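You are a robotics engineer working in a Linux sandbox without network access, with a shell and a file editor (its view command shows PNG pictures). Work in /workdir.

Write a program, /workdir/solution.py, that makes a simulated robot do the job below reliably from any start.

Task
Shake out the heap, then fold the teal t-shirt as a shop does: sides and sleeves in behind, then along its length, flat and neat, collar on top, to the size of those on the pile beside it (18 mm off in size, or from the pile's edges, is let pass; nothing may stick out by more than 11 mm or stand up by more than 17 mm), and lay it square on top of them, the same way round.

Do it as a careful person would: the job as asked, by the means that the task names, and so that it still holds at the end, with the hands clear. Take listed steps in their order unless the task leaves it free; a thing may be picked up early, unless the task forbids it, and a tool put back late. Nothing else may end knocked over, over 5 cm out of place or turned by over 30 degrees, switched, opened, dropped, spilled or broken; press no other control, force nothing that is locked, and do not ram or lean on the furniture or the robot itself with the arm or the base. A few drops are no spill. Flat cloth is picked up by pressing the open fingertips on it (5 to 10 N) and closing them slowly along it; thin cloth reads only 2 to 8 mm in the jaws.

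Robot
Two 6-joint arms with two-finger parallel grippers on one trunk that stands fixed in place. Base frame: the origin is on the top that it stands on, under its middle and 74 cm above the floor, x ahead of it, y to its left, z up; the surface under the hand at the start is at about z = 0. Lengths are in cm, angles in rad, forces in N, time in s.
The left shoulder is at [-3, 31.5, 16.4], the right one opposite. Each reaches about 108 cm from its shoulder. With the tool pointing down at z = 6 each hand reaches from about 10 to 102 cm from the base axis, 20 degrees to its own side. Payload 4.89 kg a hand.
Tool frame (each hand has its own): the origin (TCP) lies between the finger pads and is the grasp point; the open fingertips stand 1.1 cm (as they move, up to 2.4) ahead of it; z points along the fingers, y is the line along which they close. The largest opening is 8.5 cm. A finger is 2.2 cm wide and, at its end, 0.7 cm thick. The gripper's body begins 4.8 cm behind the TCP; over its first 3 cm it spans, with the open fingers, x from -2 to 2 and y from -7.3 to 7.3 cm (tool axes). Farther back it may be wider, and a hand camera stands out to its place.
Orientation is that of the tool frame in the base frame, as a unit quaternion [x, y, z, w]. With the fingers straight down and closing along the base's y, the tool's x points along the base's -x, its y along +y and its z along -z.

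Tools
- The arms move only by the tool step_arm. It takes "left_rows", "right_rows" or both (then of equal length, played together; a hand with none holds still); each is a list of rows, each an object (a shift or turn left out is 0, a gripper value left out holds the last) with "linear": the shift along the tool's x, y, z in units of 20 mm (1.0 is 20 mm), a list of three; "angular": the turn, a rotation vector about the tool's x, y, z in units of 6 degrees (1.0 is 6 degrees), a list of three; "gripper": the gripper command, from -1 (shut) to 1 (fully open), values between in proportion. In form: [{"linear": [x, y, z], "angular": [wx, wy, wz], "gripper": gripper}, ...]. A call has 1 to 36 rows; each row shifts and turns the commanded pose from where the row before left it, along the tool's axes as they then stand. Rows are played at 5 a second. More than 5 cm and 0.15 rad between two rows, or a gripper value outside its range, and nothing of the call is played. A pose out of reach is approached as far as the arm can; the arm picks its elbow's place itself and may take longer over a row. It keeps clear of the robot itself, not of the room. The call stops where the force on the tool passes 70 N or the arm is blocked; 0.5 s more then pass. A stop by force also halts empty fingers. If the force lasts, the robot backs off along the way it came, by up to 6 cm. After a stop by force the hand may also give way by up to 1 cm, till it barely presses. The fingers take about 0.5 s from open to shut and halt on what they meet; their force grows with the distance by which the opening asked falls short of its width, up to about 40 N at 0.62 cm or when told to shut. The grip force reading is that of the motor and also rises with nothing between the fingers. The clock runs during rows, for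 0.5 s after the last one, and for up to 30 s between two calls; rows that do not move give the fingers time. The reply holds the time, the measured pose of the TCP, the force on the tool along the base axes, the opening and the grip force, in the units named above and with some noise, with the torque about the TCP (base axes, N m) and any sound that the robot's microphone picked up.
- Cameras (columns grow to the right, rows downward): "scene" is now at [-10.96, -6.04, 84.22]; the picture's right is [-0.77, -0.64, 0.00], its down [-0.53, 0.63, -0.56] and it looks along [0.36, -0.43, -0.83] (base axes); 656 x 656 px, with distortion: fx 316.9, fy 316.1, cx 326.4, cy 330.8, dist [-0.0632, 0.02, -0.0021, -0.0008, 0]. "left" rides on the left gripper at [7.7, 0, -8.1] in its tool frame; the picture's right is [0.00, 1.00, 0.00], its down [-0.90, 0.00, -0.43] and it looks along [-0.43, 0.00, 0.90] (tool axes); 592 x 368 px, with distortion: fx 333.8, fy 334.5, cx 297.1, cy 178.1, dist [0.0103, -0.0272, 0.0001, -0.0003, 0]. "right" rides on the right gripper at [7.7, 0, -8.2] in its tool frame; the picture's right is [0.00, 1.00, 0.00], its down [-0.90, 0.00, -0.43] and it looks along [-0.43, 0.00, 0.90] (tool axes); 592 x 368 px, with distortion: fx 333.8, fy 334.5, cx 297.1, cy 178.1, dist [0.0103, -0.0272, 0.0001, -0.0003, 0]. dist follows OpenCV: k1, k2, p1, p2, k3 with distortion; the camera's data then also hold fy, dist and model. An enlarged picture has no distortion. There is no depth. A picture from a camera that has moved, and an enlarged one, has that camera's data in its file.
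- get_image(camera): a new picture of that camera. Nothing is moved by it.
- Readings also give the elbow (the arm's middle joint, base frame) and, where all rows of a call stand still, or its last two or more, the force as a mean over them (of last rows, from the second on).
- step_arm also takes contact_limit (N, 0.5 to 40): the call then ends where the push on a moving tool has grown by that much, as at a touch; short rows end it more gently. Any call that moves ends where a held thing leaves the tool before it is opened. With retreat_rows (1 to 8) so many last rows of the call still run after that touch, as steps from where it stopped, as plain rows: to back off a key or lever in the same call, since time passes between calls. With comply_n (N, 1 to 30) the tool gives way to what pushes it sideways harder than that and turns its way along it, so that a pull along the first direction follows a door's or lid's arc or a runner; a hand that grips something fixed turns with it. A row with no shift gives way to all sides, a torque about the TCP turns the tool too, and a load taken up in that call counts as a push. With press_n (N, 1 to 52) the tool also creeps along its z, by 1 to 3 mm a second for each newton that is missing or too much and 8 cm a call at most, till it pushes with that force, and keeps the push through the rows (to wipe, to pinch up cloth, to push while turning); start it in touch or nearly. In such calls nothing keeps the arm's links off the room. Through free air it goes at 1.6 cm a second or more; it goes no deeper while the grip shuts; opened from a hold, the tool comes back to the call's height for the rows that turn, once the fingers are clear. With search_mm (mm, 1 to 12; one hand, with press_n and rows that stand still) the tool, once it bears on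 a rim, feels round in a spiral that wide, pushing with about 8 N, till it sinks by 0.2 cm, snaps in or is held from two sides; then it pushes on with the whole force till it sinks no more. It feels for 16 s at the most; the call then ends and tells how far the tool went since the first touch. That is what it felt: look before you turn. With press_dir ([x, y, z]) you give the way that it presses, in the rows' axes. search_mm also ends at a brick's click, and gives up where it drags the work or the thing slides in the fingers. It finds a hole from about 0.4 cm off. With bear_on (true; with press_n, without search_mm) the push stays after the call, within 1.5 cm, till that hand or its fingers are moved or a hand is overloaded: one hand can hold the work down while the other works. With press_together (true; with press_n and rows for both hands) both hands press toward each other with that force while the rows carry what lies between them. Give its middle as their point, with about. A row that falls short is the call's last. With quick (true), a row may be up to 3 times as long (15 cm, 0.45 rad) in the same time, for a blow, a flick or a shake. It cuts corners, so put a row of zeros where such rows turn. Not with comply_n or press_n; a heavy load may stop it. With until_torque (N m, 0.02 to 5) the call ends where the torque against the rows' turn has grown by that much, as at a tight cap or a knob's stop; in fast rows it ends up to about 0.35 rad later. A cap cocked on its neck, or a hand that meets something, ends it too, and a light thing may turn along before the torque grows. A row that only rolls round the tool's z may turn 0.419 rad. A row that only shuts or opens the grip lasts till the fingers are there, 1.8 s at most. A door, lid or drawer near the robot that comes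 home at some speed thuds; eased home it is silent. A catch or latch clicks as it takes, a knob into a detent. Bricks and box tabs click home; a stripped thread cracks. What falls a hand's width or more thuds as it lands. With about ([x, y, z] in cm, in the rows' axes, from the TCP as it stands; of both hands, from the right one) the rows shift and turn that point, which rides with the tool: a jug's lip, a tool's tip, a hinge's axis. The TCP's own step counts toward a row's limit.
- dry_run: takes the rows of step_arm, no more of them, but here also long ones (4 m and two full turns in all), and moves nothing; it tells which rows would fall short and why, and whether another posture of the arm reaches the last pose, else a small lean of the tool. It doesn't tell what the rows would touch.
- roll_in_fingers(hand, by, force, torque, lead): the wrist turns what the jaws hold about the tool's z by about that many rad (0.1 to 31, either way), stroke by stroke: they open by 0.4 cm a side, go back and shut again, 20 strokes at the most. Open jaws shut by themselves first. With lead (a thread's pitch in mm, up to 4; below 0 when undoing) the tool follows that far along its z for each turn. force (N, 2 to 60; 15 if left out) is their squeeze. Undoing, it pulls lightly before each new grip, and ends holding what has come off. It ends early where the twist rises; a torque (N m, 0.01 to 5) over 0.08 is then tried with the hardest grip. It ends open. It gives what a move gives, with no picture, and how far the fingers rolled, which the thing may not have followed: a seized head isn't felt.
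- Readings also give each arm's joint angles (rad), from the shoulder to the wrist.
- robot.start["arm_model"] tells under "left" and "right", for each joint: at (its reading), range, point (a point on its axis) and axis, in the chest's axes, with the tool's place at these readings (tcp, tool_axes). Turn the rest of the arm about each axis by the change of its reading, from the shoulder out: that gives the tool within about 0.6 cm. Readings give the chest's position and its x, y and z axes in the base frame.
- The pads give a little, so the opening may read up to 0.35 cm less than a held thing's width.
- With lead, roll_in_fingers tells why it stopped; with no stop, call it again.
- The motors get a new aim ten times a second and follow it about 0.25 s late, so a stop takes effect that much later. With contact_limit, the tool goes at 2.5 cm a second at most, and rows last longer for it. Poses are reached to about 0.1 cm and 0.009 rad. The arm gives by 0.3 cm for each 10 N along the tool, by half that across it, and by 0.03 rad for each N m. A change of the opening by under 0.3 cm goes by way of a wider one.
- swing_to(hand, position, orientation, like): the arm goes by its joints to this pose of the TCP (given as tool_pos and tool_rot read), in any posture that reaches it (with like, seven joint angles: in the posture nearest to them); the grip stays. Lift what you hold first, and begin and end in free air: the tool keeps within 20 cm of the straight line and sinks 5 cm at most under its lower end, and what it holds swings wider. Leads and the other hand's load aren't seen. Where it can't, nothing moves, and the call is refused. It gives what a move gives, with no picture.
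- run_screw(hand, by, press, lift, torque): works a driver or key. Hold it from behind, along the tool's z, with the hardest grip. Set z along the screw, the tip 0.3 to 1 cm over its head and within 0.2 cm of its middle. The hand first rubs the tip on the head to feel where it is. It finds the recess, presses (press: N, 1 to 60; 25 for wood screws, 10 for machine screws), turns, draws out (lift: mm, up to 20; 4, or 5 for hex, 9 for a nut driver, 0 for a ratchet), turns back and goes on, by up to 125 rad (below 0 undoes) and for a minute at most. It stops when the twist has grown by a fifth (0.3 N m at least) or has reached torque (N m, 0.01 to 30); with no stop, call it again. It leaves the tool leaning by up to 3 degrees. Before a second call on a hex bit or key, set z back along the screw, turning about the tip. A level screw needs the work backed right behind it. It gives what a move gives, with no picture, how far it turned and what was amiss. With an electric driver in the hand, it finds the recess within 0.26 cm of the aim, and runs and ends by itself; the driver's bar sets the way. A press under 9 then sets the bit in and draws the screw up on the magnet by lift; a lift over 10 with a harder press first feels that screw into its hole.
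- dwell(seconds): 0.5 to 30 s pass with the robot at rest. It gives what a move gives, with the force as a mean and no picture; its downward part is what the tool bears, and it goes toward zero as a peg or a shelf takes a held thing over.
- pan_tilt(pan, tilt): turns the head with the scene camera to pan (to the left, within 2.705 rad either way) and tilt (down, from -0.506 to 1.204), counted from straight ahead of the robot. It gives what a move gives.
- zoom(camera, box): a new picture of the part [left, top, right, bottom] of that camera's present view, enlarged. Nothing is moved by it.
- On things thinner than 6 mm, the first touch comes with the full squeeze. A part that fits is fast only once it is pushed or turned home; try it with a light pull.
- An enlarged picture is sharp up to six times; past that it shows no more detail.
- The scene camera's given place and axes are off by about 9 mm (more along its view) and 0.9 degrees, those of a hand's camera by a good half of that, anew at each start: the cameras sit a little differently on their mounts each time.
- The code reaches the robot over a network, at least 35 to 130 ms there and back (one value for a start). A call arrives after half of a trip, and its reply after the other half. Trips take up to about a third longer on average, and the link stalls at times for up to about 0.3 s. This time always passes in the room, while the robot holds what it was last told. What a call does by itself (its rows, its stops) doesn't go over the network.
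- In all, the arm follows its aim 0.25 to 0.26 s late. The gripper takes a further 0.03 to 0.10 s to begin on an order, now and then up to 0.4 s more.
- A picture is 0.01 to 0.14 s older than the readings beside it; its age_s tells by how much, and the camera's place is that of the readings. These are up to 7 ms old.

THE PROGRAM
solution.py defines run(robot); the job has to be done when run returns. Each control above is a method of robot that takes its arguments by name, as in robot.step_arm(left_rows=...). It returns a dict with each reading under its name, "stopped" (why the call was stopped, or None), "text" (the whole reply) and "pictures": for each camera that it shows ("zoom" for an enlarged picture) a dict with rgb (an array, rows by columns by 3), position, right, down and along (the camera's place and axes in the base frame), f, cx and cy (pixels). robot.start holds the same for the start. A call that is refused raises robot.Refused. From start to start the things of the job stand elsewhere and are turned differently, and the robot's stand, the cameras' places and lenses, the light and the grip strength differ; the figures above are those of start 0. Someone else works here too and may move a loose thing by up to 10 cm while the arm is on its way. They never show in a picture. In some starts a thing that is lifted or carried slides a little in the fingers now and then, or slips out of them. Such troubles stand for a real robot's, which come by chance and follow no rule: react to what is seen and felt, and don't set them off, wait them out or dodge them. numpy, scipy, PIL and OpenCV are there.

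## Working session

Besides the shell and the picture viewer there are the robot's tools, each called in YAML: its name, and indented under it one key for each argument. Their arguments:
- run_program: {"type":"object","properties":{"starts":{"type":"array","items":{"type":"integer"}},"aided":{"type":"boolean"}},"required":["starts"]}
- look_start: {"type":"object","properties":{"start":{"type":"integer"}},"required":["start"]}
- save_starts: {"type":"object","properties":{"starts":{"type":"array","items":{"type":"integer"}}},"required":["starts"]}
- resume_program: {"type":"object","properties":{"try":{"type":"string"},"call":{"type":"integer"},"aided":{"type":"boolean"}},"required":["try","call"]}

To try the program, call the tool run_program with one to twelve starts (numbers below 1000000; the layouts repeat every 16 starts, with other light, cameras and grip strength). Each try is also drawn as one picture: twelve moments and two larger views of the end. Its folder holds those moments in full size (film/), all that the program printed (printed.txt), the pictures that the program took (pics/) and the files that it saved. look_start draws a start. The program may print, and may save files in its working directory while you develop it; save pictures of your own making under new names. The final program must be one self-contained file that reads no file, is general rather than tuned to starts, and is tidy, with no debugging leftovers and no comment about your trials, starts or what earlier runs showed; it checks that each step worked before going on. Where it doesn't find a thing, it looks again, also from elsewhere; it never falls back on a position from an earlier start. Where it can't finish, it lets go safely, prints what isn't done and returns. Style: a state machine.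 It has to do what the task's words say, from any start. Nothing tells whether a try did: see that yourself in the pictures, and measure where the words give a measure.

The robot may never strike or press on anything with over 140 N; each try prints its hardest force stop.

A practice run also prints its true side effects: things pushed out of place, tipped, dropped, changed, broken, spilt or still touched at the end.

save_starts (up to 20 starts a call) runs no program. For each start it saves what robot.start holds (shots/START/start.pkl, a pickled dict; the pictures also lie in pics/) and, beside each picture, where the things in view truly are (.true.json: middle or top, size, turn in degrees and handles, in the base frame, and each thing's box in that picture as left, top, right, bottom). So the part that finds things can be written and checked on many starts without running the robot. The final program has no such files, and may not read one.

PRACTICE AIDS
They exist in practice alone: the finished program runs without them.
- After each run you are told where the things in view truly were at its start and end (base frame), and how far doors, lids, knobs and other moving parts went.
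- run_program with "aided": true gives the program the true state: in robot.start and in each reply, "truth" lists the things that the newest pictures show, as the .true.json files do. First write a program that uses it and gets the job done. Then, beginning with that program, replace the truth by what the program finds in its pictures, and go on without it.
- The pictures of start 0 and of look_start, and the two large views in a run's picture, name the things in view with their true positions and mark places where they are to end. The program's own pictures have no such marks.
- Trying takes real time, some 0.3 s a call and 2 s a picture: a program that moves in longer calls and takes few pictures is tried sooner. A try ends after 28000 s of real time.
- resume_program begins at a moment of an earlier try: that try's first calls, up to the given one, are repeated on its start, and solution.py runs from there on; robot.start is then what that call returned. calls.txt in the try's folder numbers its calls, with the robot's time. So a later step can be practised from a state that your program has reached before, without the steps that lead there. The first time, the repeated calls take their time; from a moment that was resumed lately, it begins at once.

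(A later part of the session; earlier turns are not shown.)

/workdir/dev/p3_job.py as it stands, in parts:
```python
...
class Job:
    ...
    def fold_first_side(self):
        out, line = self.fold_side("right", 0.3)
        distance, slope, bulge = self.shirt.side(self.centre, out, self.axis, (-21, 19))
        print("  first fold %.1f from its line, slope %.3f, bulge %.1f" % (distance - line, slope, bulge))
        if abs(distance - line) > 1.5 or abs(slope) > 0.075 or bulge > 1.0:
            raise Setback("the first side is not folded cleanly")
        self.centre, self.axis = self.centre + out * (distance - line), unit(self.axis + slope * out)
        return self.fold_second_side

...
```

View /workdir/pics/b.png

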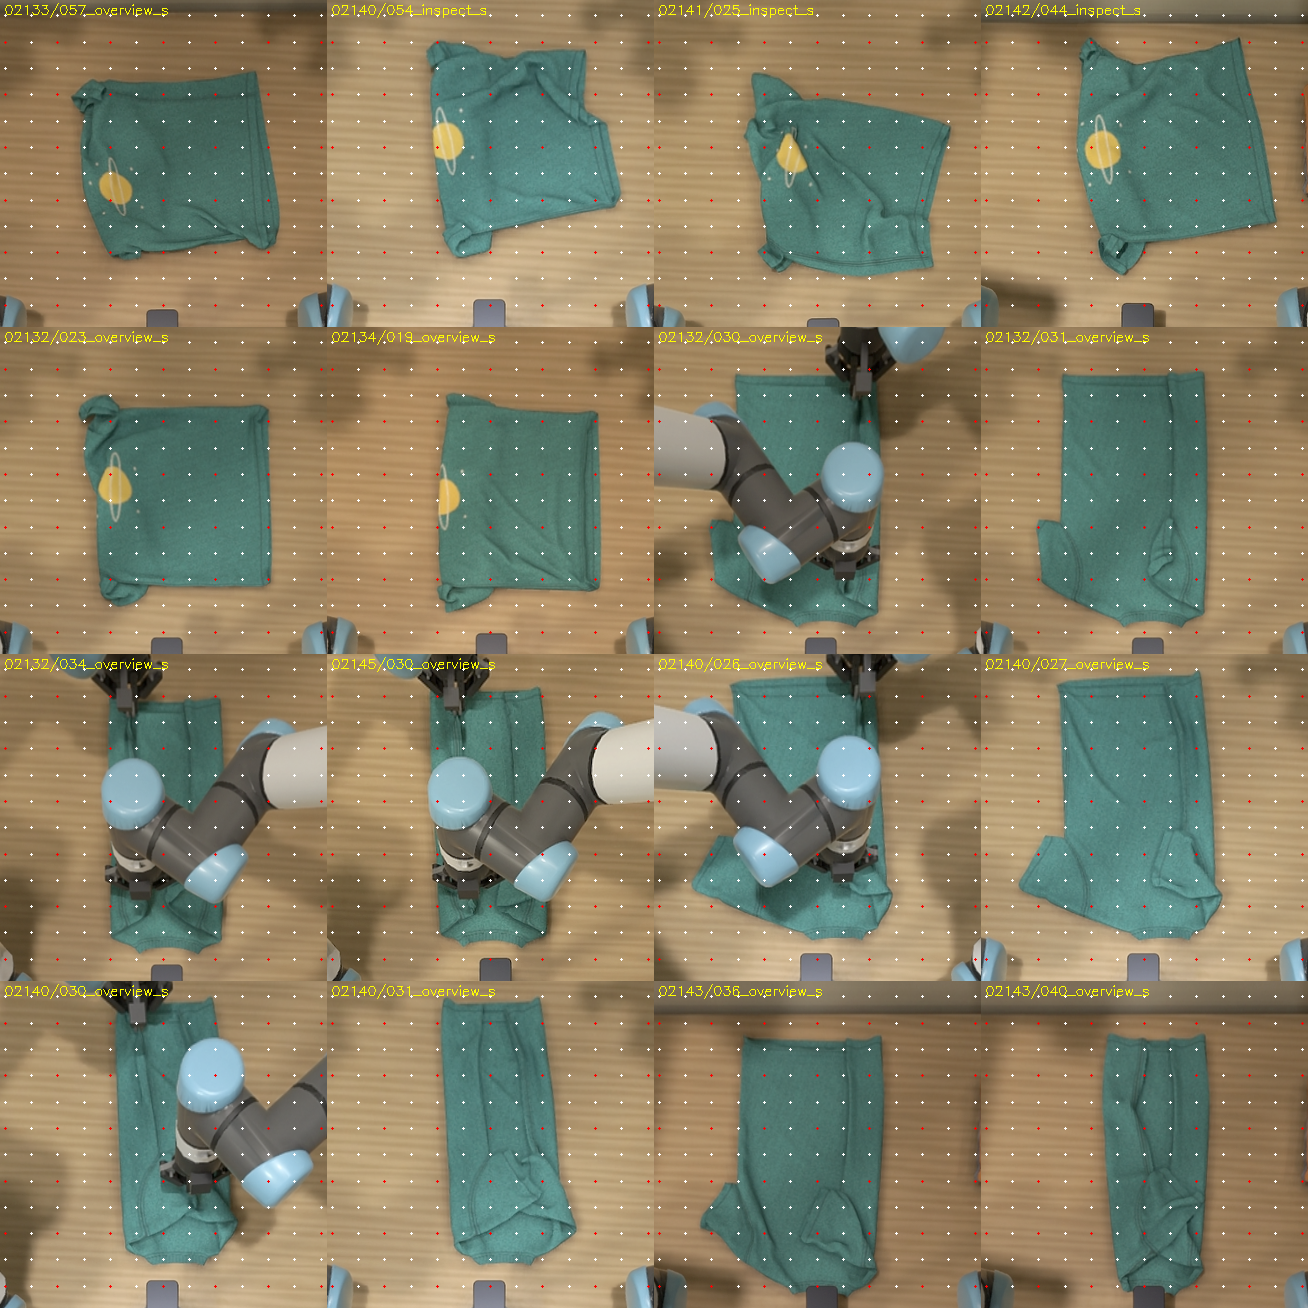

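```bash
cd /workdir && for s in 32 33 35 36 39 40 41 43 45; do echo "== $s: $(grep -h 'excess\|first fold\|- second\|strip\|folded shirt:\|T piece' runs/021_start$s/log.txt | sed 's/  - //; s/>>   //; s/ from its line//; s/T piece teal t-shirt//' | uniq | tr '\n' ';')"; done; for s in 33 40 41 42 32; do grep -h 'lay_across t' runs/021_start$s/log.txt | head -2 | cut -c1-140; done
```

```text
== 32: excess 0.08;first fold 0.1, slope 0.002, bulge 0.2;
== 33: excess -0.23;first fold 0.1, slope -0.009, bulge 0.1;
== 35: excess 0.56;first fold 0.5, slope -0.007, bulge 0.7;excess 0.66;second 10.35 [10.797, 0.008, 0.484] [10.486, 0.057, 0.265];strip: 21.2 x 49.1 at (36.4, -0.6) heading -179, bulge 1.2;folded shirt: 22.1 x 24.8 at (24.0, -0.6) heading -175, bulge 0.5;   [26.0,-1.3,1.4] [[35.3,10.3,1.8],[12.4,7.6,2.4],[17.9,-13.5,0.8],[37.5,-10.6,1.8]] 4.0;folded shirt: 22.1 x 24.8 at (24.0, -0.6) heading -175, bulge 0.5;   [26.0,-1.3,1.4] [[35.3,10.3,1.8],[12.4,7.6,2.4],[17.9,-13.5,0.8],[37.5,-10.6,1.8]] 4.0;  T piece folded orang [38.4,-25.5,3.1] [21.5,24.4,2.1] -92.0 0 [2.1,4.1];  T piece folded grey  [39.1,-26.5,1.0] [21.5,24.4,2.1] -94.0 0 [-0.2,2.2];
== 36: excess 0.78;first fold -0.8, slope -0.024, bulge 0.2;
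== 39: excess 0.48;first fold 0.2, slope -0.026, bulge 0.1;excess 0.93;second 10.33 [9.953, 0.041, 0.355] [10.627, 0.025, 0.206];strip: 20.6 x 48.7 at (38.0, -2.1) heading -179, bulge 0.6;folded shirt: 21.5 x 24.5 at (25.9, -2.4) heading -176, bulge 0.2;   [26.2,-3.6,1.2] [[36.2,7.6,1.2],[13.3,5.6,2.4],[17.1,-15.1,1.5],[37.6,-13.5,1.9]] 3.7;folded shirt: 21.5 x 24.5 at (25.9, -2.4) heading -176, bulge 0.2;   [26.2,-3.6,1.2] [[36.2,7.6,1.2],[13.3,5.6,2.4],[17.1,-15.1,1.5],[37.6,-13.5,1.9]] 3.7;  T piece folded orang [37.8,-27.0,3.1] [21.5,24.4,2.1] -91.0 0 [2.1,4.1];  T piece folded grey  [38.7,-28.0,1.0] [21.5,24.4,2.1] -94.0 0 [-0.2,2.2];
== 40: excess 0.01;first fold 0.3, slope 0.039, bulge 0.6;excess 0.47;second 10.47 [10.349, 0.024, 0.135] [10.339, 0.061, 1.033];strip: 20.7 x 50.4 at (39.4, -2.1) heading -175, bulge 1.9;
== 41: excess -1.07;first fold -0.9, slope -0.009, bulge 0.2;excess 0.25;second 10.26 [9.69, 0.059, 0.361] [10.219, 0.009, 0.193];strip: 19.9 x 49.2 at (35.3, -1.6) heading -179, bulge 0.8;folded shirt: 21.0 x 25.0 at (21.8, -1.5) heading -175, bulge 0.2;   [24.8,-0.8,1.3] [[32.8,10.3,3.1],[10.6,6.5,0.4],[15.6,-11.9,0.2],[36.0,-9.8,2.0]] 4.4;folded shirt: 21.0 x 25.0 at (21.8, -1.5) heading -175, bulge 0.2;   [24.8,-0.8,1.3] [[32.8,10.3,3.1],[10.6,6.5,0.4],[15.6,-11.9,0.2],[36.0,-9.8,2.0]] 4.4;  T piece folded orang [37.8,-27.1,3.1] [21.5,24.4,2.1] -93.0 0 [2.1,4.1];  T piece folded grey  [38.6,-28.2,1.0] [21.5,24.4,2.1] -95.0 0 [-0.2,2.2];
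== 43: excess 1.15;first fold 0.6, slope -0.013, bulge 0.2;excess 0.74;second 10.09 [8.76, -0.084, 0.361] [9.908, 0.008, 0.26];strip: 18.6 x 48.7 at (33.1, -2.3) heading -179, bulge 0.8;
== 45: excess -25.20;first fold 0.2, slope 0.002, bulge 0.2;excess 0.88;first fold 0.2, slope 0.031, bulge 0.2;excess 0.24;second 10.45 [10.617, -0.009, 0.129] [10.417, 0.027, 0.209];strip: 21.1 x 48.2 at (37.7, -1.9) heading -177, bulge 0.5;folded shirt: 21.8 x 25.1 at (27.0, -2.6) heading -176, bulge 0.2;   [27.6,-1.6,1.3] [[37.6,9.8,2.2],[15.1,6.9,1.9],[15.5,-12.0,2.9],[37.7,-12.0,2.4]] 4.9;folded shirt: 21.8 x 25.0 at (27.0, -2.6) heading -176, bulge 0.2;   [27.6,-1.6,1.3] [[37.6,9.8,2.2],[15.1,6.9,1.9],[15.5,-12.0,2.9],[37.7,-12.0,2.4]] 4.9;  T piece folded orang [37.7,-28.0,3.1] [21.5,24.4,2.1] -91.0 0 [2.1,4.1];  T piece folded grey  [38.7,-28.9,1.0] [21.5,24.4,2.1] -94.0 0 [-0.2,2.2];
#99 release<lay_across t 168.8 r2199 | 52.0 -15.4 1.1 F -1.4 1.0 -0.4 o0.17 g26 | 19.9 -15.7 1.2 F 1.0 -0.3 -0.1 o0.32 g26
#100 release<lay_across t 171.0 r2218 | 52.1 -19.6 9.0 F 1.1 -0.5 -0.3 o2.97 g0 | 19.7 -19.8 9.2 F 0.3 0.5 0.2 o3.0 g0
#164 release<lay_across t 276.2 r2931 | 52.1 -16.0 1.3 F -1.5 -0.4 0.3 o0.16 g25 | 19.8 -15.9 1.4 F 0.9 0.7 0.2 o0.27 g25
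#165 release<lay_across t 278.4 r2954 | 52.1 -20.0 9.3 F -0.4 -0.8 -1.5 o2.95 g0 | 19.9 -19.9 9.2 F 0.0 0.6 -0.9 o3.01 g0
#72 release<lay_across t 124.4 r1649 | 51.5 -16.2 1.1 F -0.8 -0.3 0.4 o0.23 g36 | 20.4 -15.8 1.1 F 1.1 0.8 -0.1 o0.16 g37
#73 release<lay_across t 126.6 r1676 | 51.5 -20.1 9.1 F -0.5 0.5 -0.6 o3.04 g0 | 20.3 -19.7 9.1 F -0.2 -1.1 0.5 o2.98 g1
#146 release<lay_across t 258.0 r2904 | 51.7 -16.5 0.9 F -1.6 0.0 -0.3 o0.14 g23 | 19.4 -15.9 1.0 F 2.3 -0.4 0.7 o0.3 g23
#147 release<lay_across t 260.4 r2932 | 51.3 -20.4 9.2 F 0.3 1.0 0.1 o3.0 g1 | 19.5 -20.0 9.4 F 1.5 -0.7 -0.1 o3.05 g0
#66 release<lay_across t 105.8 r1456 | 52.4 -16.0 1.2 F -1.1 0.9 0.1 o0.24 g31 | 19.4 -15.6 1.2 F 1.2 -0.4 0.4 o0.32 g31
#67 release<lay_across t 108.0 r1482 | 52.3 -20.0 9.3 F -0.1 1.2 -0.4 o3.04 g0 | 19.4 -19.7 9.2 F 0.3 -0.2 -0.2 o3.03 g0
```

```bash
cd /workdir && for s in 35 39 41 45; do echo == $s; grep -v 'stops so far' runs/021_start$s/log.txt | grep -A34 ' s: stack' | grep -v 'pic \|picture_from\|park' | cut -c1-175 | head -24; done
```

```text
== 35
>> 291 s: stack
>>   folded shirt: 22.1 x 24.8 at (24.0, -0.6) heading -175, bulge 0.5
  T piece teal t-shirt [26.0,-1.3,1.4] [[35.3,10.3,1.8],[12.4,7.6,2.4],[17.9,-13.5,0.8],[37.5,-10.6,1.8]] 4.0
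  T piece folded orang [38.4,-25.5,3.1] [21.5,24.4,2.1] -92.0 0 [2.1,4.1]
  T piece folded grey  [39.1,-26.5,1.0] [21.5,24.4,2.1] -94.0 0 [-0.2,2.2]
#177 locate<pinch t 292.8 r2939 | 11.5 7.5 14.5 F 0.0 0.5 0.0 o8.54 g0 | 14.3 -10.1 14.4 F 0.8 -0.4 -0.2 o8.52 g0
  - aim left [ 0.8 -0.4] 0.17
  - aim right [ 1.4 -1.6] 0.10
#180 pinch<stack t 294.7 r2951 | 14.1 7.1 1.1 F 0.3 0.6 0.1 o4.84 g0 | 17.1 -12.1 0.9 F -0.6 -0.7 -0.1 o4.37 g0
#181 pinch<stack t 296.4 r2983 | 14.6 6.8 0.4 F -0.3 2.2 7.5 o0.33 g23 | 17.5 -12.0 0.3 F 0.5 1.5 3.8 o0.25 g23
    ! stopped in row 6 (left hand): the force on the tool passed its limit at 70 N (the readings are from after the stop); the commanded pose is now the measured one
#183 stack<run t 301.0 r3060 | 25.2 -15.4 27.8 F 0.0 0.3 -0.8 o0.33 g23 | 26.6 -34.7 28.0 F -0.5 0.5 -1.1 o0.19 g23
#185 release<stack t 303.5 r3105 | 45.2 -15.7 5.9 F 0.2 -0.4 0.1 o0.33 g23 | 45.9 -34.8 5.6 F -0.3 0.7 -0.1 o0.25 g22
#187 release<stack t 305.9 r3134 | 50.4 -16.2 13.9 F -0.8 0.1 -0.3 o3.02 g0 | 51.5 -35.2 13.6 F 0.3 0.1 -0.7 o3.01 g0
>> 308 s: check_stack
  T measure teal t-shirt [31.9,-28.0,5.8] [[47.1,-15.0,5.4],[22.9,-22.4,6.0],[26.0,-38.1,0.8],[45.6,-35.3,5.0]] 10.7
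  T measure folded orang [38.4,-25.5,3.1] [21.5,24.4,2.1] -92.0 0 [2.1,4.1]
  T measure folded grey  [39.1,-26.5,1.0] [21.5,24.4,2.1] -94.0 0 [-0.2,2.2]
  - collar 0.90 [None, None]
>>   on the pile: 21.2 x 26.5 at (35.1, -26.9) heading 8, bulge 0.6
>>   6.0 from the pile's edges
>>   setback: the shirt does not lie square on the pile
>> 314 s: recover
== 39
>> 282 s: stack
>>   folded shirt: 21.5 x 24.5 at (25.9, -2.4) heading -176, bulge 0.2
  T piece teal t-shirt [26.2,-3.6,1.2] [[36.2,7.6,1.2],[13.3,5.6,2.4],[17.1,-15.1,1.5],[37.6,-13.5,1.9]] 3.7
  T piece folded orang [37.8,-27.0,3.1] [21.5,24.4,2.1] -91.0 0 [2.1,4.1]
  T piece folded grey  [38.7,-28.0,1.0] [21.5,24.4,2.1] -94.0 0 [-0.2,2.2]
#170 locate<pinch t 284.4 r2821 | 14.1 5.6 14.3 F -0.4 0.6 0.4 o8.5 g0 | 16.0 -11.7 13.8 F -0.5 -0.2 0.5 o8.51 g0
  - aim left [-1.4 -0.8] 0.14
  - aim right [-0.8 -1. ] 0.10
#173 pinch<stack t 286.6 r2830 | 14.3 4.4 0.9 F -0.4 0.9 0.4 o4.45 g0 | 16.4 -12.2 1.1 F -0.3 -0.5 0.1 o4.44 g0
#174 pinch<stack t 289.1 r2869 | 16.5 4.3 0.4 F -1.8 -0.9 15.5 o0.34 g44 | 18.6 -11.9 0.4 F -3.1 1.5 12.4 o0.34 g44
#176 stack<run t 293.9 r2946 | 24.0 -18.8 27.4 F 0.5 -0.8 -0.4 o0.29 g43 | 24.8 -35.3 27.5 F 0.0 -0.2 -1.0 o0.34 g44
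#178 release<stack t 296.7 r3008 | 44.6 -19.0 6.2 F -0.3 -0.6 1.0 o0.29 g44 | 45.1 -35.7 6.1 F -0.7 0.9 -0.3 o0.34 g44
#180 release<stack t 299.1 r3047 | 49.7 -19.3 14.1 F 0.2 -0.9 0.5 o3.0 g0 | 50.3 -36.0 14.2 F -0.9 0.0 0.0 o3.03 g0
>> 302 s: check_stack
  T measure teal t-shirt [33.4,-31.1,5.9] [[47.3,-17.2,5.0],[22.8,-24.7,7.6],[26.1,-37.4,6.5],[49.5,-33.9,5.9]] 11.3
  T measure folded orang [37.8,-27.0,3.1] [21.5,24.4,2.1] -91.0 0 [2.1,4.1]
  T measure folded grey  [38.7,-28.0,1.0] [21.5,24.4,2.1] -94.0 0 [-0.2,2.2]
  - collar 0.97 [None, None]
>>   on the pile: 21.6 x 29.1 at (34.6, -29.4) heading 9, bulge 0.5
>>   7.1 from the pile's edges
>>   setback: the shirt does not lie square on the pile
>> 309 s: recover
#187 let_go<recover t 311.0 r3059 | 45.9 20.1 48.0 F 0.6 -0.7 -0.2 o4.02 g0 | 46.1 -20.1 48.1 F -0.1 0.7 0.8 o4.02 g0
== 41
>> 257 s: stack
>>   folded shirt: 21.0 x 25.0 at (21.8, -1.5) heading -175, bulge 0.2
  T piece teal t-shirt [24.8,-0.8,1.3] [[32.8,10.3,3.1],[10.6,6.5,0.4],[15.6,-11.9,0.2],[36.0,-9.8,2.0]] 4.4
  T piece folded orang [37.8,-27.1,3.1] [21.5,24.4,2.1] -93.0 0 [2.1,4.1]
  T piece folded grey  [38.6,-28.2,1.0] [21.5,24.4,2.1] -95.0 0 [-0.2,2.2]
#156 locate<pinch t 259.2 r2712 | 8.2 5.9 14.1 F 0.0 0.8 -0.2 o8.51 g0 | 11.7 -10.3 14.0 F -0.3 -0.4 0.6 o8.54 g0
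  - aim left [1. 1.] 0.11
  - aim right [1.2 0.8] 0.10
#159 pinch<stack t 261.0 r2721 | 11.3 6.8 0.9 F 0.1 0.0 0.0 o5.79 g0 | 13.9 -9.7 0.9 F 0.1 -0.1 -0.6 o4.41 g0
#160 pinch<stack t 262.9 r2742 | 12.7 6.8 0.3 F 0.3 -0.8 1.8 o0.24 g37 | 15.1 -9.5 0.4 F 0.2 -0.3 2.0 o0.22 g37
    ! stopped in row 7 (left hand): the force on the tool passed its limit at 70 N (the readings are from after the stop); the commanded pose is now the measured one
#162 stack<run t 267.7 r2819 | 24.4 -18.8 27.9 F 0.3 -0.3 0.0 o0.18 g37 | 24.9 -35.3 28.2 F -1.0 -0.5 -0.2 o0.22 g36
#164 release<stack t 270.2 r2849 | 45.1 -19.2 6.1 F -0.8 0.5 0.0 o0.18 g37 | 45.6 -35.7 5.8 F -0.5 -0.2 0.7 o0.22 g37
#166 release<stack t 272.5 r2877 | 50.1 -19.3 14.2 F -0.2 0.1 -0.7 o3.06 g0 | 50.7 -35.8 13.9 F -0.2 0.1 -0.2 o3.03 g0
>> 274 s: check_stack
  T measure teal t-shirt [26.6,-23.8,3.8] [[19.7,-14.4,2.2],[12.8,-32.7,0.2],[46.6,-35.2,5.4],[46.7,-18.6,6.2]] 11.3
  T measure folded orang [37.8,-27.1,3.1] [21.5,24.4,2.1] -93.0 0 [2.1,4.1]
  T measure folded grey  [38.6,-28.2,1.0] [21.5,24.4,2.1] -95.0 0 [-0.2,2.2]
  - collar 1.00 [None, None]
>>   on the pile: 18.7 x 32.0 at (32.0, -24.6) heading -7, bulge 1.4
>>   10.6 from the pile's edges
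>>   setback: the shirt does not lie square on the pile
>> 281 s: recover
== 45
>> 316 s: stack
>>   folded shirt: 21.8 x 25.0 at (27.0, -2.6) heading -176, bulge 0.2
  T piece teal t-shirt [27.6,-1.6,1.3] [[37.6,9.8,2.2],[15.1,6.9,1.9],[15.5,-12.0,2.9],[37.7,-12.0,2.4]] 4.9
  T piece folded orang [37.7,-28.0,3.1] [21.5,24.4,2.1] -91.0 0 [2.1,4.1]
  T piece folded grey  [38.7,-28.9,1.0] [21.5,24.4,2.1] -94.0 0 [-0.2,2.2]
#195 locate<pinch t 318.4 r3101 | 15.5 4.6 14.1 F 0.2 0.6 -0.1 o8.47 g0 | 16.0 -11.5 14.5 F 0.2 -0.1 0.2 o8.51 g0
  - aim left [0.  1.2] 0.12
  - aim right [-0.6  0.6] 0.21
#198 pinch<stack t 320.3 r3114 | 16.7 6.1 0.8 F 0.5 -0.6 0.1 o4.4 g0 | 16.8 -11.0 0.9 F 1.0 -0.2 0.4 o4.52 g0
#199 pinch<stack t 322.1 r3146 | 17.4 5.9 0.5 F 1.3 -0.4 4.5 o0.33 g41 | 17.4 -10.8 0.5 F 1.7 -0.3 5.4 o0.32 g40
    ! stopped in row 6 (right hand): the force on the tool passed its limit at 70 N (the readings are from after the stop); the commanded pose is now the measured one
#201 stack<run t 326.9 r3225 | 25.2 -19.5 28.1 F -0.2 -0.4 -1.3 o0.33 g41 | 24.0 -36.1 28.3 F 0.0 1.0 -0.3 o0.3 g41
#203 release<stack t 329.5 r3268 | 46.0 -19.7 5.8 F -1.2 0.1 0.0 o0.33 g41 | 44.3 -36.3 5.6 F -0.4 0.1 0.9 o0.3 g41
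#205 release<stack t 331.8 r3303 | 50.9 -19.6 13.8 F 0.7 0.0 0.6 o3.03 g0 | 49.4 -36.3 13.8 F -0.7 0.3 -0.6 o3.0 g0
>> 334 s: check_stack
  T measure teal t-shirt [35.3,-27.3,5.6] [[27.1,-15.7,5.1],[24.7,-37.8,6.2],[48.6,-37.0,4.3],[50.2,-18.8,5.4]] 8.1
  T measure folded orang [37.7,-28.0,3.1] [21.5,24.4,2.1] -91.0 0 [2.1,4.1]
  T measure folded grey  [38.7,-28.9,1.0] [21.5,24.4,2.1] -94.0 0 [-0.2,2.2]
  - collar 0.95 [array([ 27.93, -26.  ]), array([ 28.19, -25.74])]
>>   on the pile: 22.8 x 24.5 at (37.0, -27.6) heading -5, bulge 0.4
>>   2.2 from the pile's edges
#212 push<push_pile_home t 347.5 r3407 | 38.1 -50.3 -0.2 F 1.0 3.6 4.4 o8.46 g1
#213 push<push_pile_home t 349.1 r3426 | 38.2 -48.3 13.7 F -0.8 -0.1 -1.0 o8.52 g0
```

```bash
cd /workdir; wc -l dev/p*.py dev/dbg.py; cat dev/p0_head.py
```

```text
  219 dev/p0_head.py
  357 dev/p1_see.py
  209 dev/p2_skill.py
  557 dev/p3_job.py
   59 dev/dbg.py
 1401 total
"""Shakes out the teal t-shirt, folds it as a shop does and lays it on the pile.

The shirt is hung by its corners until it lies face down with the collar toward the robot.
Its sides are folded in and its hem is folded to the shoulders. The pile is then slid to where
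both hands reach it, the folded shirt is turned over onto it, and the pile is pushed home.

Lengths are in cm and angles in degrees, unless a name says otherwise.
"""
from collections import Counter, namedtuple

import cv2
import numpy as np
from scipy import ndimage, optimize
from scipy.spatial.transform import Rotation

HANDS = ("left", "right")
SIDE = {"left": 1, "right": -1}
OTHER = {"left": "right", "right": "left"}
DOWN = np.diag([-1.0, 1.0, -1.0])
TIP = 2.4
OPEN = 8.5
X, Y = np.eye(2)
# The arm: height of its shoulder, lengths of its links, and the way from the fingertips to the wrist.
SHOULDER, UPPER_ARM, FOREARM, WRIST_LINK, WRIST_OFFSET, WRIST = 16.3, 42.5, 39.2, 10.0, 13.3, 25.0
# Knuckles, camera and wrist as balls in the tool frame.
BULGES = np.array([[0, 6, -7, 1], [0, -6, -7, 1], [7.7, 0, -8.2, 2.5], [0, 0, -23, 6], [0, 0, -28, 5]])


class Setback(Exception):
    """A step went wrong in a way that letting go and looking again may mend."""


# ------------------------------------------------------------------ geometry

def every(hands, value):
    return {hand: value for hand in hands}


def unit(v):
    v = np.asarray(v, float)
    return v / max(np.linalg.norm(v), 1e-9)


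def turned(xy, radians):
    c, s = np.cos(radians), np.sin(radians)
    return np.stack([c * xy[..., 0] - s * xy[..., 1], s * xy[..., 0] + c * xy[..., 1]], -1)


def left_of(d):
    return np.array([-d[1], d[0]])


def heading(d):
    return np.degrees(np.arctan2(d[1], d[0]))


def toward(degrees):
    return turned(X, np.radians(degrees))


def nearest(angle, wanted, period=360):
    return wanted + (angle - wanted + period / 2) % period - period / 2


def jaw_yaw(d, wanted):
    """The yaw nearest to the wanted one at which the jaws close along d."""
    return nearest(heading(d) - 90, wanted, 180)


def pose(xy, z, yaw=0.0, lean=(0.0, 0.0)):
    """Place of the shut fingertips, yaw, and the way that the gripper's body leans (degrees)."""
    return np.array([*xy, z, yaw, *lean], float)


def shifted(p, xy=(0.0, 0.0), z=0.0, lean=(0.0, 0.0)):
    return p + pose(xy, z, 0, lean)


def tool_frame(p):
    swing = Rotation.from_rotvec(np.radians([-p[5], p[4], 0]))
    axes = (swing * Rotation.from_euler("z", p[3], degrees=True)).as_matrix() @ DOWN
    return p[:3] - TIP * axes[:, 2], axes


# -------------------------------------------------------------------- motion

class Arms:
    """Keeps the commanded poses, gathers rows for both hands and plays them."""

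    def __init__(self, robot):
        self.robot = robot
        self.reading = robot.start
        self.rows = []
        self.at = {h: self.measured(h) for h in HANDS}
        self.base = {h: np.array(robot.start["arm_model"][h]["point"][0][:2]) for h in HANDS}
        self.wall = 60.0
        self.side_wall = every(HANDS, 200.0)
        self.cast = {}

    def measured(self, hand):
        axes = Rotation.from_quat(self.reading[hand + "_tool_rot"]).as_matrix()
        up = -axes[:, 2]
        lean = unit(up[:2]) * np.degrees(np.arccos(np.clip(up[2], -1, 1)))
        level = tool_frame(pose((0, 0), 0, 0, lean))[1].T @ axes
        joints = np.degrees(self.reading[hand + "_joint angles"])
        yaw = nearest(-heading(level[:2, 0]), SIDE[hand] * (joints[-1] - joints[0]))
        return np.r_[self.reading[hand + "_tool_pos"] - TIP * up, yaw, lean]

    def unloaded(self, hand):
        """The measured pose less what the arm gives under its load."""
        p, force = self.measured(hand), np.array(self.reading[hand + "_force"])
        along = tool_frame(p)[1][:, 2]
        p[:3] -= 0.015 * (force + along * (along @ force))
        return p

    def bearing(self, hand, xy):
        """The heading of the arm's plane, which is also the yaw at which the last joint is in mid range."""
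        away = xy - self.base[hand]
        return heading(away) + SIDE[hand] * np.degrees(np.arcsin(min(1, WRIST_OFFSET / np.linalg.norm(away))))

    def elbow(self, hand, wrist, up):
        plane = toward(self.bearing(hand, wrist[:2]))
        joint = wrist - WRIST_LINK * unit(np.cross([*left_of(plane), 0], up))
        out, high = (joint[:2] - self.base[hand]) @ plane, joint[2] - SHOULDER
        far = np.hypot(out, high)
        bend = np.arccos(np.clip((UPPER_ARM ** 2 + far ** 2 - FOREARM ** 2) / (2 * UPPER_ARM * far), -1, 1))
        return self.base[hand] + plane * UPPER_ARM * np.cos(np.arctan2(high, out) + bend)

    def roomward(self, hand, xy):
        """The way to lean that unfolds the arm: ahead, and inward for places between the bases."""
        return unit(X + Y * SIDE[hand] * min(0, SIDE[hand] * unit(xy - self.base[hand])[1]))

    def wall_lean(self, hand, p):
        """The least lean that must be added to a pose to keep the gripper and the elbow off the walls."""
        def trespass(lean):
            place, axes = tool_frame(shifted(p, lean=lean))
            balls = place + BULGES[:, :3] @ axes.T
            elbow = self.elbow(hand, p[:3] - WRIST * axes[:, 2], -axes[:, 2])
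            return ((balls[:, 0] + BULGES[:, 3]).max() - self.wall - 0.8, SIDE[hand] * elbow[1] + 7.5 - self.side_wall[hand],
                    (BULGES[:, 3] + 2 - balls[:, 2]).max(), 0)

        ahead, aside, _, _ = trespass(0 * X)
        if max(ahead, aside) <= 0:
            return 0 * X
        d = -X if ahead > aside else self.roomward(hand, p[:2])
        return d * min(range(0, 47, 2), key=lambda lean: max(trespass(lean * d)) + 0.01 * lean)

    def call(self, name, **arguments):
        reply = getattr(self.robot, name)(**arguments)
        if "left_tool_pos" in reply:
            self.reading = reply
        return reply

    def to(self, goals=None, grip=None, step=4.5, turn=0.135, rows=1):
        """Queues a straight move. grip maps a hand to an opening, or to a first and a last one."""
        goals = {h: shifted(goal, lean=self.wall_lean(h, goal)) for h, goal in (goals or {}).items()}
        for hand, goal in goals.items():
            change = goal - self.at[hand]
            angle = np.radians(np.linalg.norm(change[3:]))
            way = np.linalg.norm(change[:3]) + TIP * np.radians(np.linalg.norm(change[4:]))
            rows = max(rows, int(np.ceil(way / step)), int(np.ceil(angle / turn)))
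        start, lean = dict(self.at), every(goals, 0 * X)
        for k in range(1, rows + 1):
            row = {h: {} for h in {*goals, *(grip or ())}}
            for hand, goal in goals.items():
                place, axes = tool_frame(self.at[hand])
                between = start[hand] + (goal - start[hand]) * k / rows
                lean[hand] = lean[hand] + np.clip(self.wall_lean(hand, between) - lean[hand], -4, 4)
                self.at[hand] = shifted(between, lean=lean[hand])
                new_place, new_axes = tool_frame(self.at[hand])
                row[hand]["linear"] = (axes.T @ (new_place - place) / 2).tolist()
                row[hand]["angular"] = (Rotation.from_matrix(axes.T @ new_axes).as_rotvec(degrees=True) / 6).tolist()
            for hand, width in (grip or {}).items():
                first, last = np.broadcast_to(width, 2)
                row[hand]["gripper"] = float(2 * (first + (last - first) * k / rows) / OPEN - 1)
            self.rows.append(row)
        return self

    def fast(self, goals, grip=None):
        return self.to(goals, grip, step=12, turn=0.33)

    def by(self, hands, xy=(0.0, 0.0), z=0.0, **options):
        return self.to({h: shifted(self.at[h], xy[h] if isinstance(xy, dict) else xy, z) for h in hands}, **options)

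    def wait(self, rows=1):
        return self.to(rows=rows)

    def go(self, **options):
        """Plays the queued rows; raises Setback unless the hands arrive or a touch was asked for."""
        rows, self.rows = self.rows, []
        if not rows:
            return
        hands = [h for h in HANDS if any(h in row for row in rows)] or ["left"]
        feeling = "press_n" in options or "contact_limit" in options
        if not feeling:
            options["quick"] = any(np.linalg.norm(r.get("linear", 0)) > 2.45 or np.linalg.norm(r.get("angular", 0)) > 1.4
                                   for row in rows for r in row.values())
        for first in range(0, len(rows), 36):
            part = {h + "_rows": [row.get(h, {}) for row in rows[first:first + 36]] for h in hands}
            reply = self.call("step_arm", **part, **options)
            if reply["stopped"] or "out of reach" in reply["text"]:
                break
        off = max(np.linalg.norm(self.measured(h)[:3] - self.at[h][:3]) for h in hands)
        for hand in hands:
            error = self.unloaded(hand) - self.at[hand]
            if np.linalg.norm(error[3:]) < (4 if feeling else 1.2):
                error *= [1 if feeling or off > 1.2 else 0.5] * 3 + [0] * 3
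            self.at[hand] = self.at[hand] + error
        if not feeling and (reply["stopped"] or off > 2):
            raise Setback(reply["stopped"] or "a hand did not get where it was sent")

    def picture(self, camera, box=None):
        if box is None:
            picture = self.call("get_image", camera=camera)["pictures"][camera]
        else:
            picture = self.call("zoom", camera=camera, box=list(box))["pictures"]["zoom"]
        if camera not in self.cast:
            self.cast[camera] = colour_cast(picture)
        return {**picture, "cast": self.cast[camera]}
```

```bash
cd /workdir; cat dev/p2_skill.py; cat dev/dbg.py
```

```text
# -------------------------------------------------------------------- skills

Grip = namedtuple("Grip", "xy out yaw bite lean", defaults=[(0, 0)])
PARK = {h: pose((46, SIDE[h] * 20), 42) for h in HANDS}
ASIDE = {h: pose((50, SIDE[h] * 30), 30) for h in HANDS}
GAP = 1.0


class Worker(Arms):
    """The moves that the job is made of."""

    def __init__(self, robot):
        super().__init__(robot)
        self.holding = set()

    def leaning(self, hand, xy, z, yaw, radius=26, least=0):
        """A pose tipped about the jaws' line far enough to keep the wrist off its own base."""
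        away = xy - self.base[hand]
        d = toward(yaw) * (1 if least or toward(yaw) @ away >= 0 else -1)
        tilt = next((t for t in range(least, 40) if np.linalg.norm(away + WRIST * np.sin(np.radians(t)) * d) >= radius), 40)
        return pose(xy, z, yaw, d * tilt)

    def can_pinch(self, hand, grip):
        radius = np.linalg.norm(grip.xy - self.base[hand])
        others = min(np.linalg.norm(grip.xy - self.base[OTHER[hand]]) - 19, np.linalg.norm(grip.xy - (1, 0)) - 10)
        tilt = np.linalg.norm(self.leaning(hand, grip.xy, 0, grip.yaw)[4:])
        return radius < 86 and others > 0 and tilt < 26 and grip.xy[0] < self.wall - 6

    def grip_for(self, hand, xy, out, bite=2.6, later=0.0):
        """A grip across the edge, with the yaw that leaves the wrist and its camera most room, also for a later turn."""
        def cost(yaw):
            camera = xy - 10 * toward(yaw)
            cramped = (camera[0] > self.wall - 3 or np.linalg.norm(camera - (1, 0)) < 9
                       or min(np.linalg.norm(camera - base) for base in self.base.values()) < 21)
            now = abs(self.bearing(hand, xy) - yaw)
            then = abs(self.bearing(hand, (36, SIDE[hand] * 16)) - yaw - later)
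            return max(now, then) + 80 * cramped + 200 * (now > 168)

        return Grip(xy, out, min(jaw_yaw(out, 0) + np.array([-180, 0, 180]), key=cost), bite)

    def park(self, places=PARK):
        low = [h for h in places if self.at[h][2] < 14]
        if low:
            self.fast({h: shifted(self.at[h], z=18 - self.at[h][2]) for h in low})
        self.fast(places, every(places, OPEN)).go()

    def with_room(self, hand, place, radius):
        """The pose swung about the point below it, by as little as gives the wrist and the elbow room."""
        d = self.roomward(hand, place[:2])
        for more in range(0, 41, 2):
            swung = shifted(place, place[2] * np.radians(more) * d, lean=more * d)
            wrist = swung[:2] + WRIST * np.sin(np.radians(swung[4:]))
            if np.linalg.norm(wrist - self.base[hand]) > radius and self.wall_lean(hand, swung)[0] <= 0:
                break
        return swung

    def picture_from_above(self, hand, xy, yaw, tilt):
        d = toward(yaw)
        self.fast({hand: self.with_room(hand, pose(xy + 2 * d, 30, yaw, tilt * d), 32)}, {hand: OPEN}).go()
        return self.picture(hand)

    def aim(self, hand, shirt, xy, z):
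        """The shift that brings the known outline near xy onto what the hand's camera sees."""
        plan = Plan.around(xy, 13, 0.15)
        seen = see_shirt(self.picture(hand), plan, z)
        known = shirt.edge[np.linalg.norm(shirt.edge - xy, axis=1) < 7.5]
        if seen is None or len(known) < 10:
            raise Setback("the shirt is not under the hand")
        shifts = Plan.around((0, 0), 4, 0.2).xy.reshape(-1, 2)
        misfit = np.minimum(abs(plan.sample(seen.outside, known[::2] + shifts[:, None])), 1.2).mean(1)
        best = (misfit + 0.01 * np.linalg.norm(shifts, axis=1)).argmin()
        note("aim", hand, shifts[best], misfit[best])
        if misfit[best] > 0.7:
            raise Setback("the shirt has moved")
        return shifts[best]

    def locate(self, grips, shirt, level=0.0, thickness=0.4, hover=14):
        """Brings the hands over their grips and tells where their own cameras see these."""
        self.fast({h: self.with_room(h, self.leaning(h, np.minimum(g.xy, (self.wall - 9, 99)), level + hover, g.yaw), 24)
                   for h, g in grips.items()}, every(grips, OPEN)).go()
        return {h: g.xy + self.aim(h, shirt, g.xy, level + thickness) for h, g in grips.items()}

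    def pinch(self, grips, shirt, level=0.0, thickness=0.4, hover=14, press=7):
        """One finger presses on the cloth a bite from its edge, the other sweeps the edge up to it."""
        hands = list(grips)
        edges = self.locate(grips, shirt, level, thickness, hover)
        widths = {h: g.bite + GAP for h, g in grips.items()}
        for z, step in ((level + 3.5, 4.5), (level + min(thickness, 1.0) - 0.1, 2)):
            self.to({h: shifted(self.leaning(h, edges[h] + (GAP - widths[h] / 2) * g.out, z, g.yaw), lean=g.lean)
                     for h, g in grips.items()}, widths, step)
        self.go()
        self.by(hands, rows=1 + press // 5)
        self.by(hands, {h: (0.3 - widths[h]) / 2 * g.out for h, g in grips.items()}, grip=every(hands, 0), rows=2)
        self.holding.update(hands)
        self.by(hands).go(press_n=press)
        weak = [h for h in hands if self.reading[h + "_grip_force"] < 15]
        if weak:
            self.by(hands, z=0.2, grip={h: self.reading[h + "_opening"] + 0.35 for h in weak})
            self.by(hands, z=0.2, grip=every(weak, 0), rows=2).go()
        self.check_hold()
        return edges

    def check_hold(self):
        for hand in self.holding:
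            if self.reading[hand + "_opening"] < 0.1:
                raise Setback("the %s hand holds nothing" % hand)

    def release(self, ahead, comb=3.5):
        """Opens, then strokes the pinched edge flat with the inner finger before lifting off."""
        hands = list(ahead)
        self.go()
        self.check_hold()
        self.holding.difference_update(hands)
        self.by(hands, {h: 1.5 * ahead[h] for h in hands}, grip=every(hands, (0.6, 3.0)), rows=3).wait()
        ends = {h: self.at[h][:2] + comb * ahead[h] for h in hands}
        strokes = {h: np.clip(ends[h], (7.3, -99), (self.wall - 5.3, 99)) - self.at[h][:2] for h in hands}
        self.by(hands, strokes, rows=2).by(hands, z=8).go()

    def shake(self, hands, amplitude):
        for _ in range(2):
            self.by(hands, z=-amplitude, step=15).wait().by(hands, z=amplitude, step=15).wait()
        self.wait().go()
        self.check_hold()

    def arc(self, ends, heights, rows):
        """Queues the path on which pinched cloth turns over a fold without dragging what lies flat."""
        starts = {h: self.at[h].copy() for h in ends}
        for s in np.linspace(0, 1, rows + 1)[1:]:
            goals = {}
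            for hand, start in starts.items():
                way = ends[hand] - start[:2]
                rise = 0.39 * np.linalg.norm(way) * abs(np.sin(np.pi * s)) ** 1.2
                goals[hand] = pose(start[:2] + way * (0.7 * s + 0.15 * (1 - np.cos(np.pi * s))),
                                   start[2] + (heights[hand] - start[2]) * s + rise, start[3])
            self.to(goals, step=15)

    def pair(self):
        """Middle of the two hands, the turn of their line from the y axis, and their distance."""
        left, right = (self.at[h][:2] for h in HANDS)
        return (left + right) / 2, nearest(heading(left - right) - 90, 0), np.linalg.norm(left - right)

    def both(self, middle, z, turn=0.0, width=None, lean=(0, 0), yaws=None, step=10.0):
        """Queues a move of both hands as a pair; their yaws go along with their line unless given."""
        middle0, turn0, width0 = self.pair()
        starts = {h: self.at[h].copy() for h in HANDS}
        width = width or width0
        parts = max(1, int(np.ceil(abs(turn - turn0) / 18)))
        for s in np.linspace(0, 1, parts + 1)[1:]:
            half = toward(90 + turn0 + (turn - turn0) * s) * (width0 + (width - width0) * s) / 2
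            goals = {}
            for hand, start in starts.items():
                end = pose((0, 0), z, yaws[hand] if yaws else start[3] + turn - turn0, lean)
                goal = start + (end - start) * s
                goal[:2] = middle0 + (middle - middle0) * s + SIDE[hand] * half
                bearing = self.bearing(hand, goal[:2])
                goal[3] = np.clip(goal[3], bearing - 165, bearing + 165)
                goals[hand] = goal
            self.to(goals, step=step, turn=0.33)
        return self

    def drag(self, hand, pile, path, top, d):
        """Slides the pile along a path of (centre, heading), pressing on it toward d of its middle; tells its height."""
        def over(centre, angle, z):
            yaw = heading(d) + angle - heading(pile.axis)
            return self.leaning(hand, centre + 6 * toward(yaw), z, yaw, 33, 15)

        self.fast({hand: over(pile.centre, heading(pile.axis), top + 3)}, {hand: OPEN - 0.5}).go()
        self.by([hand], z=-5.5, step=1).go(contact_limit=5)
        z = self.at[hand][2]
        if z < top - 2.2:
            raise Setback("the pile is not under the hand")
        self.by([hand], rows=9)
        for centre, angle in path:
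            self.to({hand: over(centre, angle, z - 0.2)}, step=2.6, turn=0.06)
        self.go(press_n=30)
        self.by([hand], z=7, grip={hand: OPEN}).go()

    def push(self, hand, start, end, angles):
        """Pushes with both open fingertips low over the table, so that only the pile's lowest shirt is touched."""
        def tips(xy, yaw, height):
            place = self.leaning(hand, xy, 0, yaw, 31, 24)
            tilt = np.radians(np.linalg.norm(place[4:]))
            return shifted(place, (1.1 * np.cos(tilt) - 1.3 * np.sin(tilt)) * toward(yaw),
                           height + 1.1 * np.sin(tilt) - 1.3 * np.cos(tilt))

        back = 2.5 * toward(angles[0])
        self.fast({hand: tips(start + back, angles[0], 16)}, {hand: OPEN - 0.5}).to({hand: tips(start + back, angles[0], 0.7)})
        self.to({hand: tips(start, angles[0], 0.7)}, step=1.3)
        parts = max(1, int(np.linalg.norm(end - start) / 3.6))
        for s in np.linspace(0, 1, parts + 1)[1:]:
            self.to({hand: tips(start + (end - start) * s, angles[0] + (angles[1] - angles[0]) * s, 0.7)}, step=2.4)
        self.by([hand]).go()
        self.by([hand], 2 * toward(angles[1]), grip={hand: OPEN}).by([hand], z=14).go()

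    def let_go(self, level):
        """Lowers whatever the hands still hold onto the table, opens them and lifts them clear."""
        self.rows = []
        self.at = {h: self.unloaded(h) for h in HANDS}
        loaded = [h for h in self.holding if self.reading[h + "_opening"] >= 0.1 and self.at[h][2] > level + 8]
        self.holding.clear()
        if len(loaded) == 2:
            self.both(np.array([38, 0]), self.at["left"][2], step=8).both(np.array([38, 0]), level + 5, step=8).go()
        elif loaded:
            self.to({h: pose(np.clip(self.at[h][:2], (30, -20), (self.wall - 14, 24)), level + 5, self.at[h][3])
                     for h in loaded}, step=8, turn=0.3).go()
        self.to(grip=every(HANDS, 4.0), rows=3).by(HANDS, z=6).go()
        self.park()


# ---- development aids
import time, pickle, sys, builtins
np.set_printoptions(precision=2, suppress=True, linewidth=200)
_D=dict(log=None,n=0,t0=time.time(),calls=0)
def log(*a):
    if _D['log'] is None: _D['log']=open('log.txt','w')
    builtins.print(*a,file=_D['log'],flush=True)
def print(*a): builtins.print(*a); log('>>',*a)
def note(*a): log('  -',*[('%.2f'%x if isinstance(x,(float,np.floating)) else x) for x in a])
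_call=Arms.call
def _logged(s,name,**k):
    o=_call(s,name,**k); _D['calls']+=1
    fr=sys._getframe(1); names=[]
    while fr and len(names)<2:
        if fr.f_code.co_name not in('go','picture','<lambda>','<dictcomp>','<listcomp>','snap','_pic'): names.append(fr.f_code.co_name)
        fr=fr.f_back
    tag='<'.join(names); f=lambda v:' '.join('%.1f'%x for x in v); r=s.reading; _D['tag']=names[0]; _D['truth']=o.get('truth')
    if name not in('get_image','zoom'):
        log('#%d'%_D['calls'],tag,'t',r['time_s'],'r%.0f'%(time.time()-_D['t0']),*[f"| {f(s.measured(h)[:3])} F {f(r[h+'_force'])} o{r[h+'_opening']} g{r[h+'_grip_force']:.0f}" for h in HANDS if name!='step_arm' or h+'_rows' in k])
        for l in o['text'].split('\n'):
            if not l.startswith(('left_','right_','chest','head','time','left joints allow','right joints allow')) and l.strip(): log('    !',l[:220])
    return o
Arms.call=_logged
_picture=Arms.picture
def _pic(s,camera,box=None):
    p=_picture(s,camera,box); _D['n']+=1; nm='%03d_%s_%s'%(_D['n'],_D.pop('name',_D['tag']).replace('picture_from_',''),camera[0])
    cv2.imwrite(nm+'.jpg',p['rgb'][...,::-1]); pickle.dump({**p,'truth':_D['truth'],'call':_D['calls'],'read':{a:v for a,v in s.reading.items() if a not in('pictures','arm_model')}},open(nm+'.pkl','wb'))
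    log('   pic',nm,'#%d'%_D['calls']); return p
Arms.picture=_pic
def snap(arms,name,camera,box=None):
    _D['name']=name; return arms.picture(camera,box)
_jrun=Job.run
def _run(s):
    _D['job']=s; return _jrun(s)
Job.run=_run
_insp=Job.inspect
def inspect(s):
    return s.give_up if s.worker.reading['time_s']>_D.get('cap',300) else _insp(s)
Job.inspect=inspect
MOST_VISITS['recover']=5
def tlog(tag):
    for t in _D.get('truth') or []: log('  T',tag,t['name'][:12],*[str(t[k]).replace(' ','') for k in t if k not in('name','box')])
_hold=Worker.check_hold
def _h(s):
    f=sys._getframe(1)
    if 'stack' in (f.f_code.co_name,f.f_back.f_code.co_name): snap(s,'stack_'+f.f_code.co_name,'scene',HANG_VIEW if f.f_code.co_name=='stack' else OVERVIEW)
    return _hold(s)
Worker.check_hold=_h
_meas=Job.measure
def _m(s,*a):
    r=_meas(s,*a); tlog('measure'); return r
Job.measure=_m
_fp=Job.folded_piece
def _f(s):
    try: return _fp(s)
    finally: tlog('piece')
Job.folded_piece=_f
```

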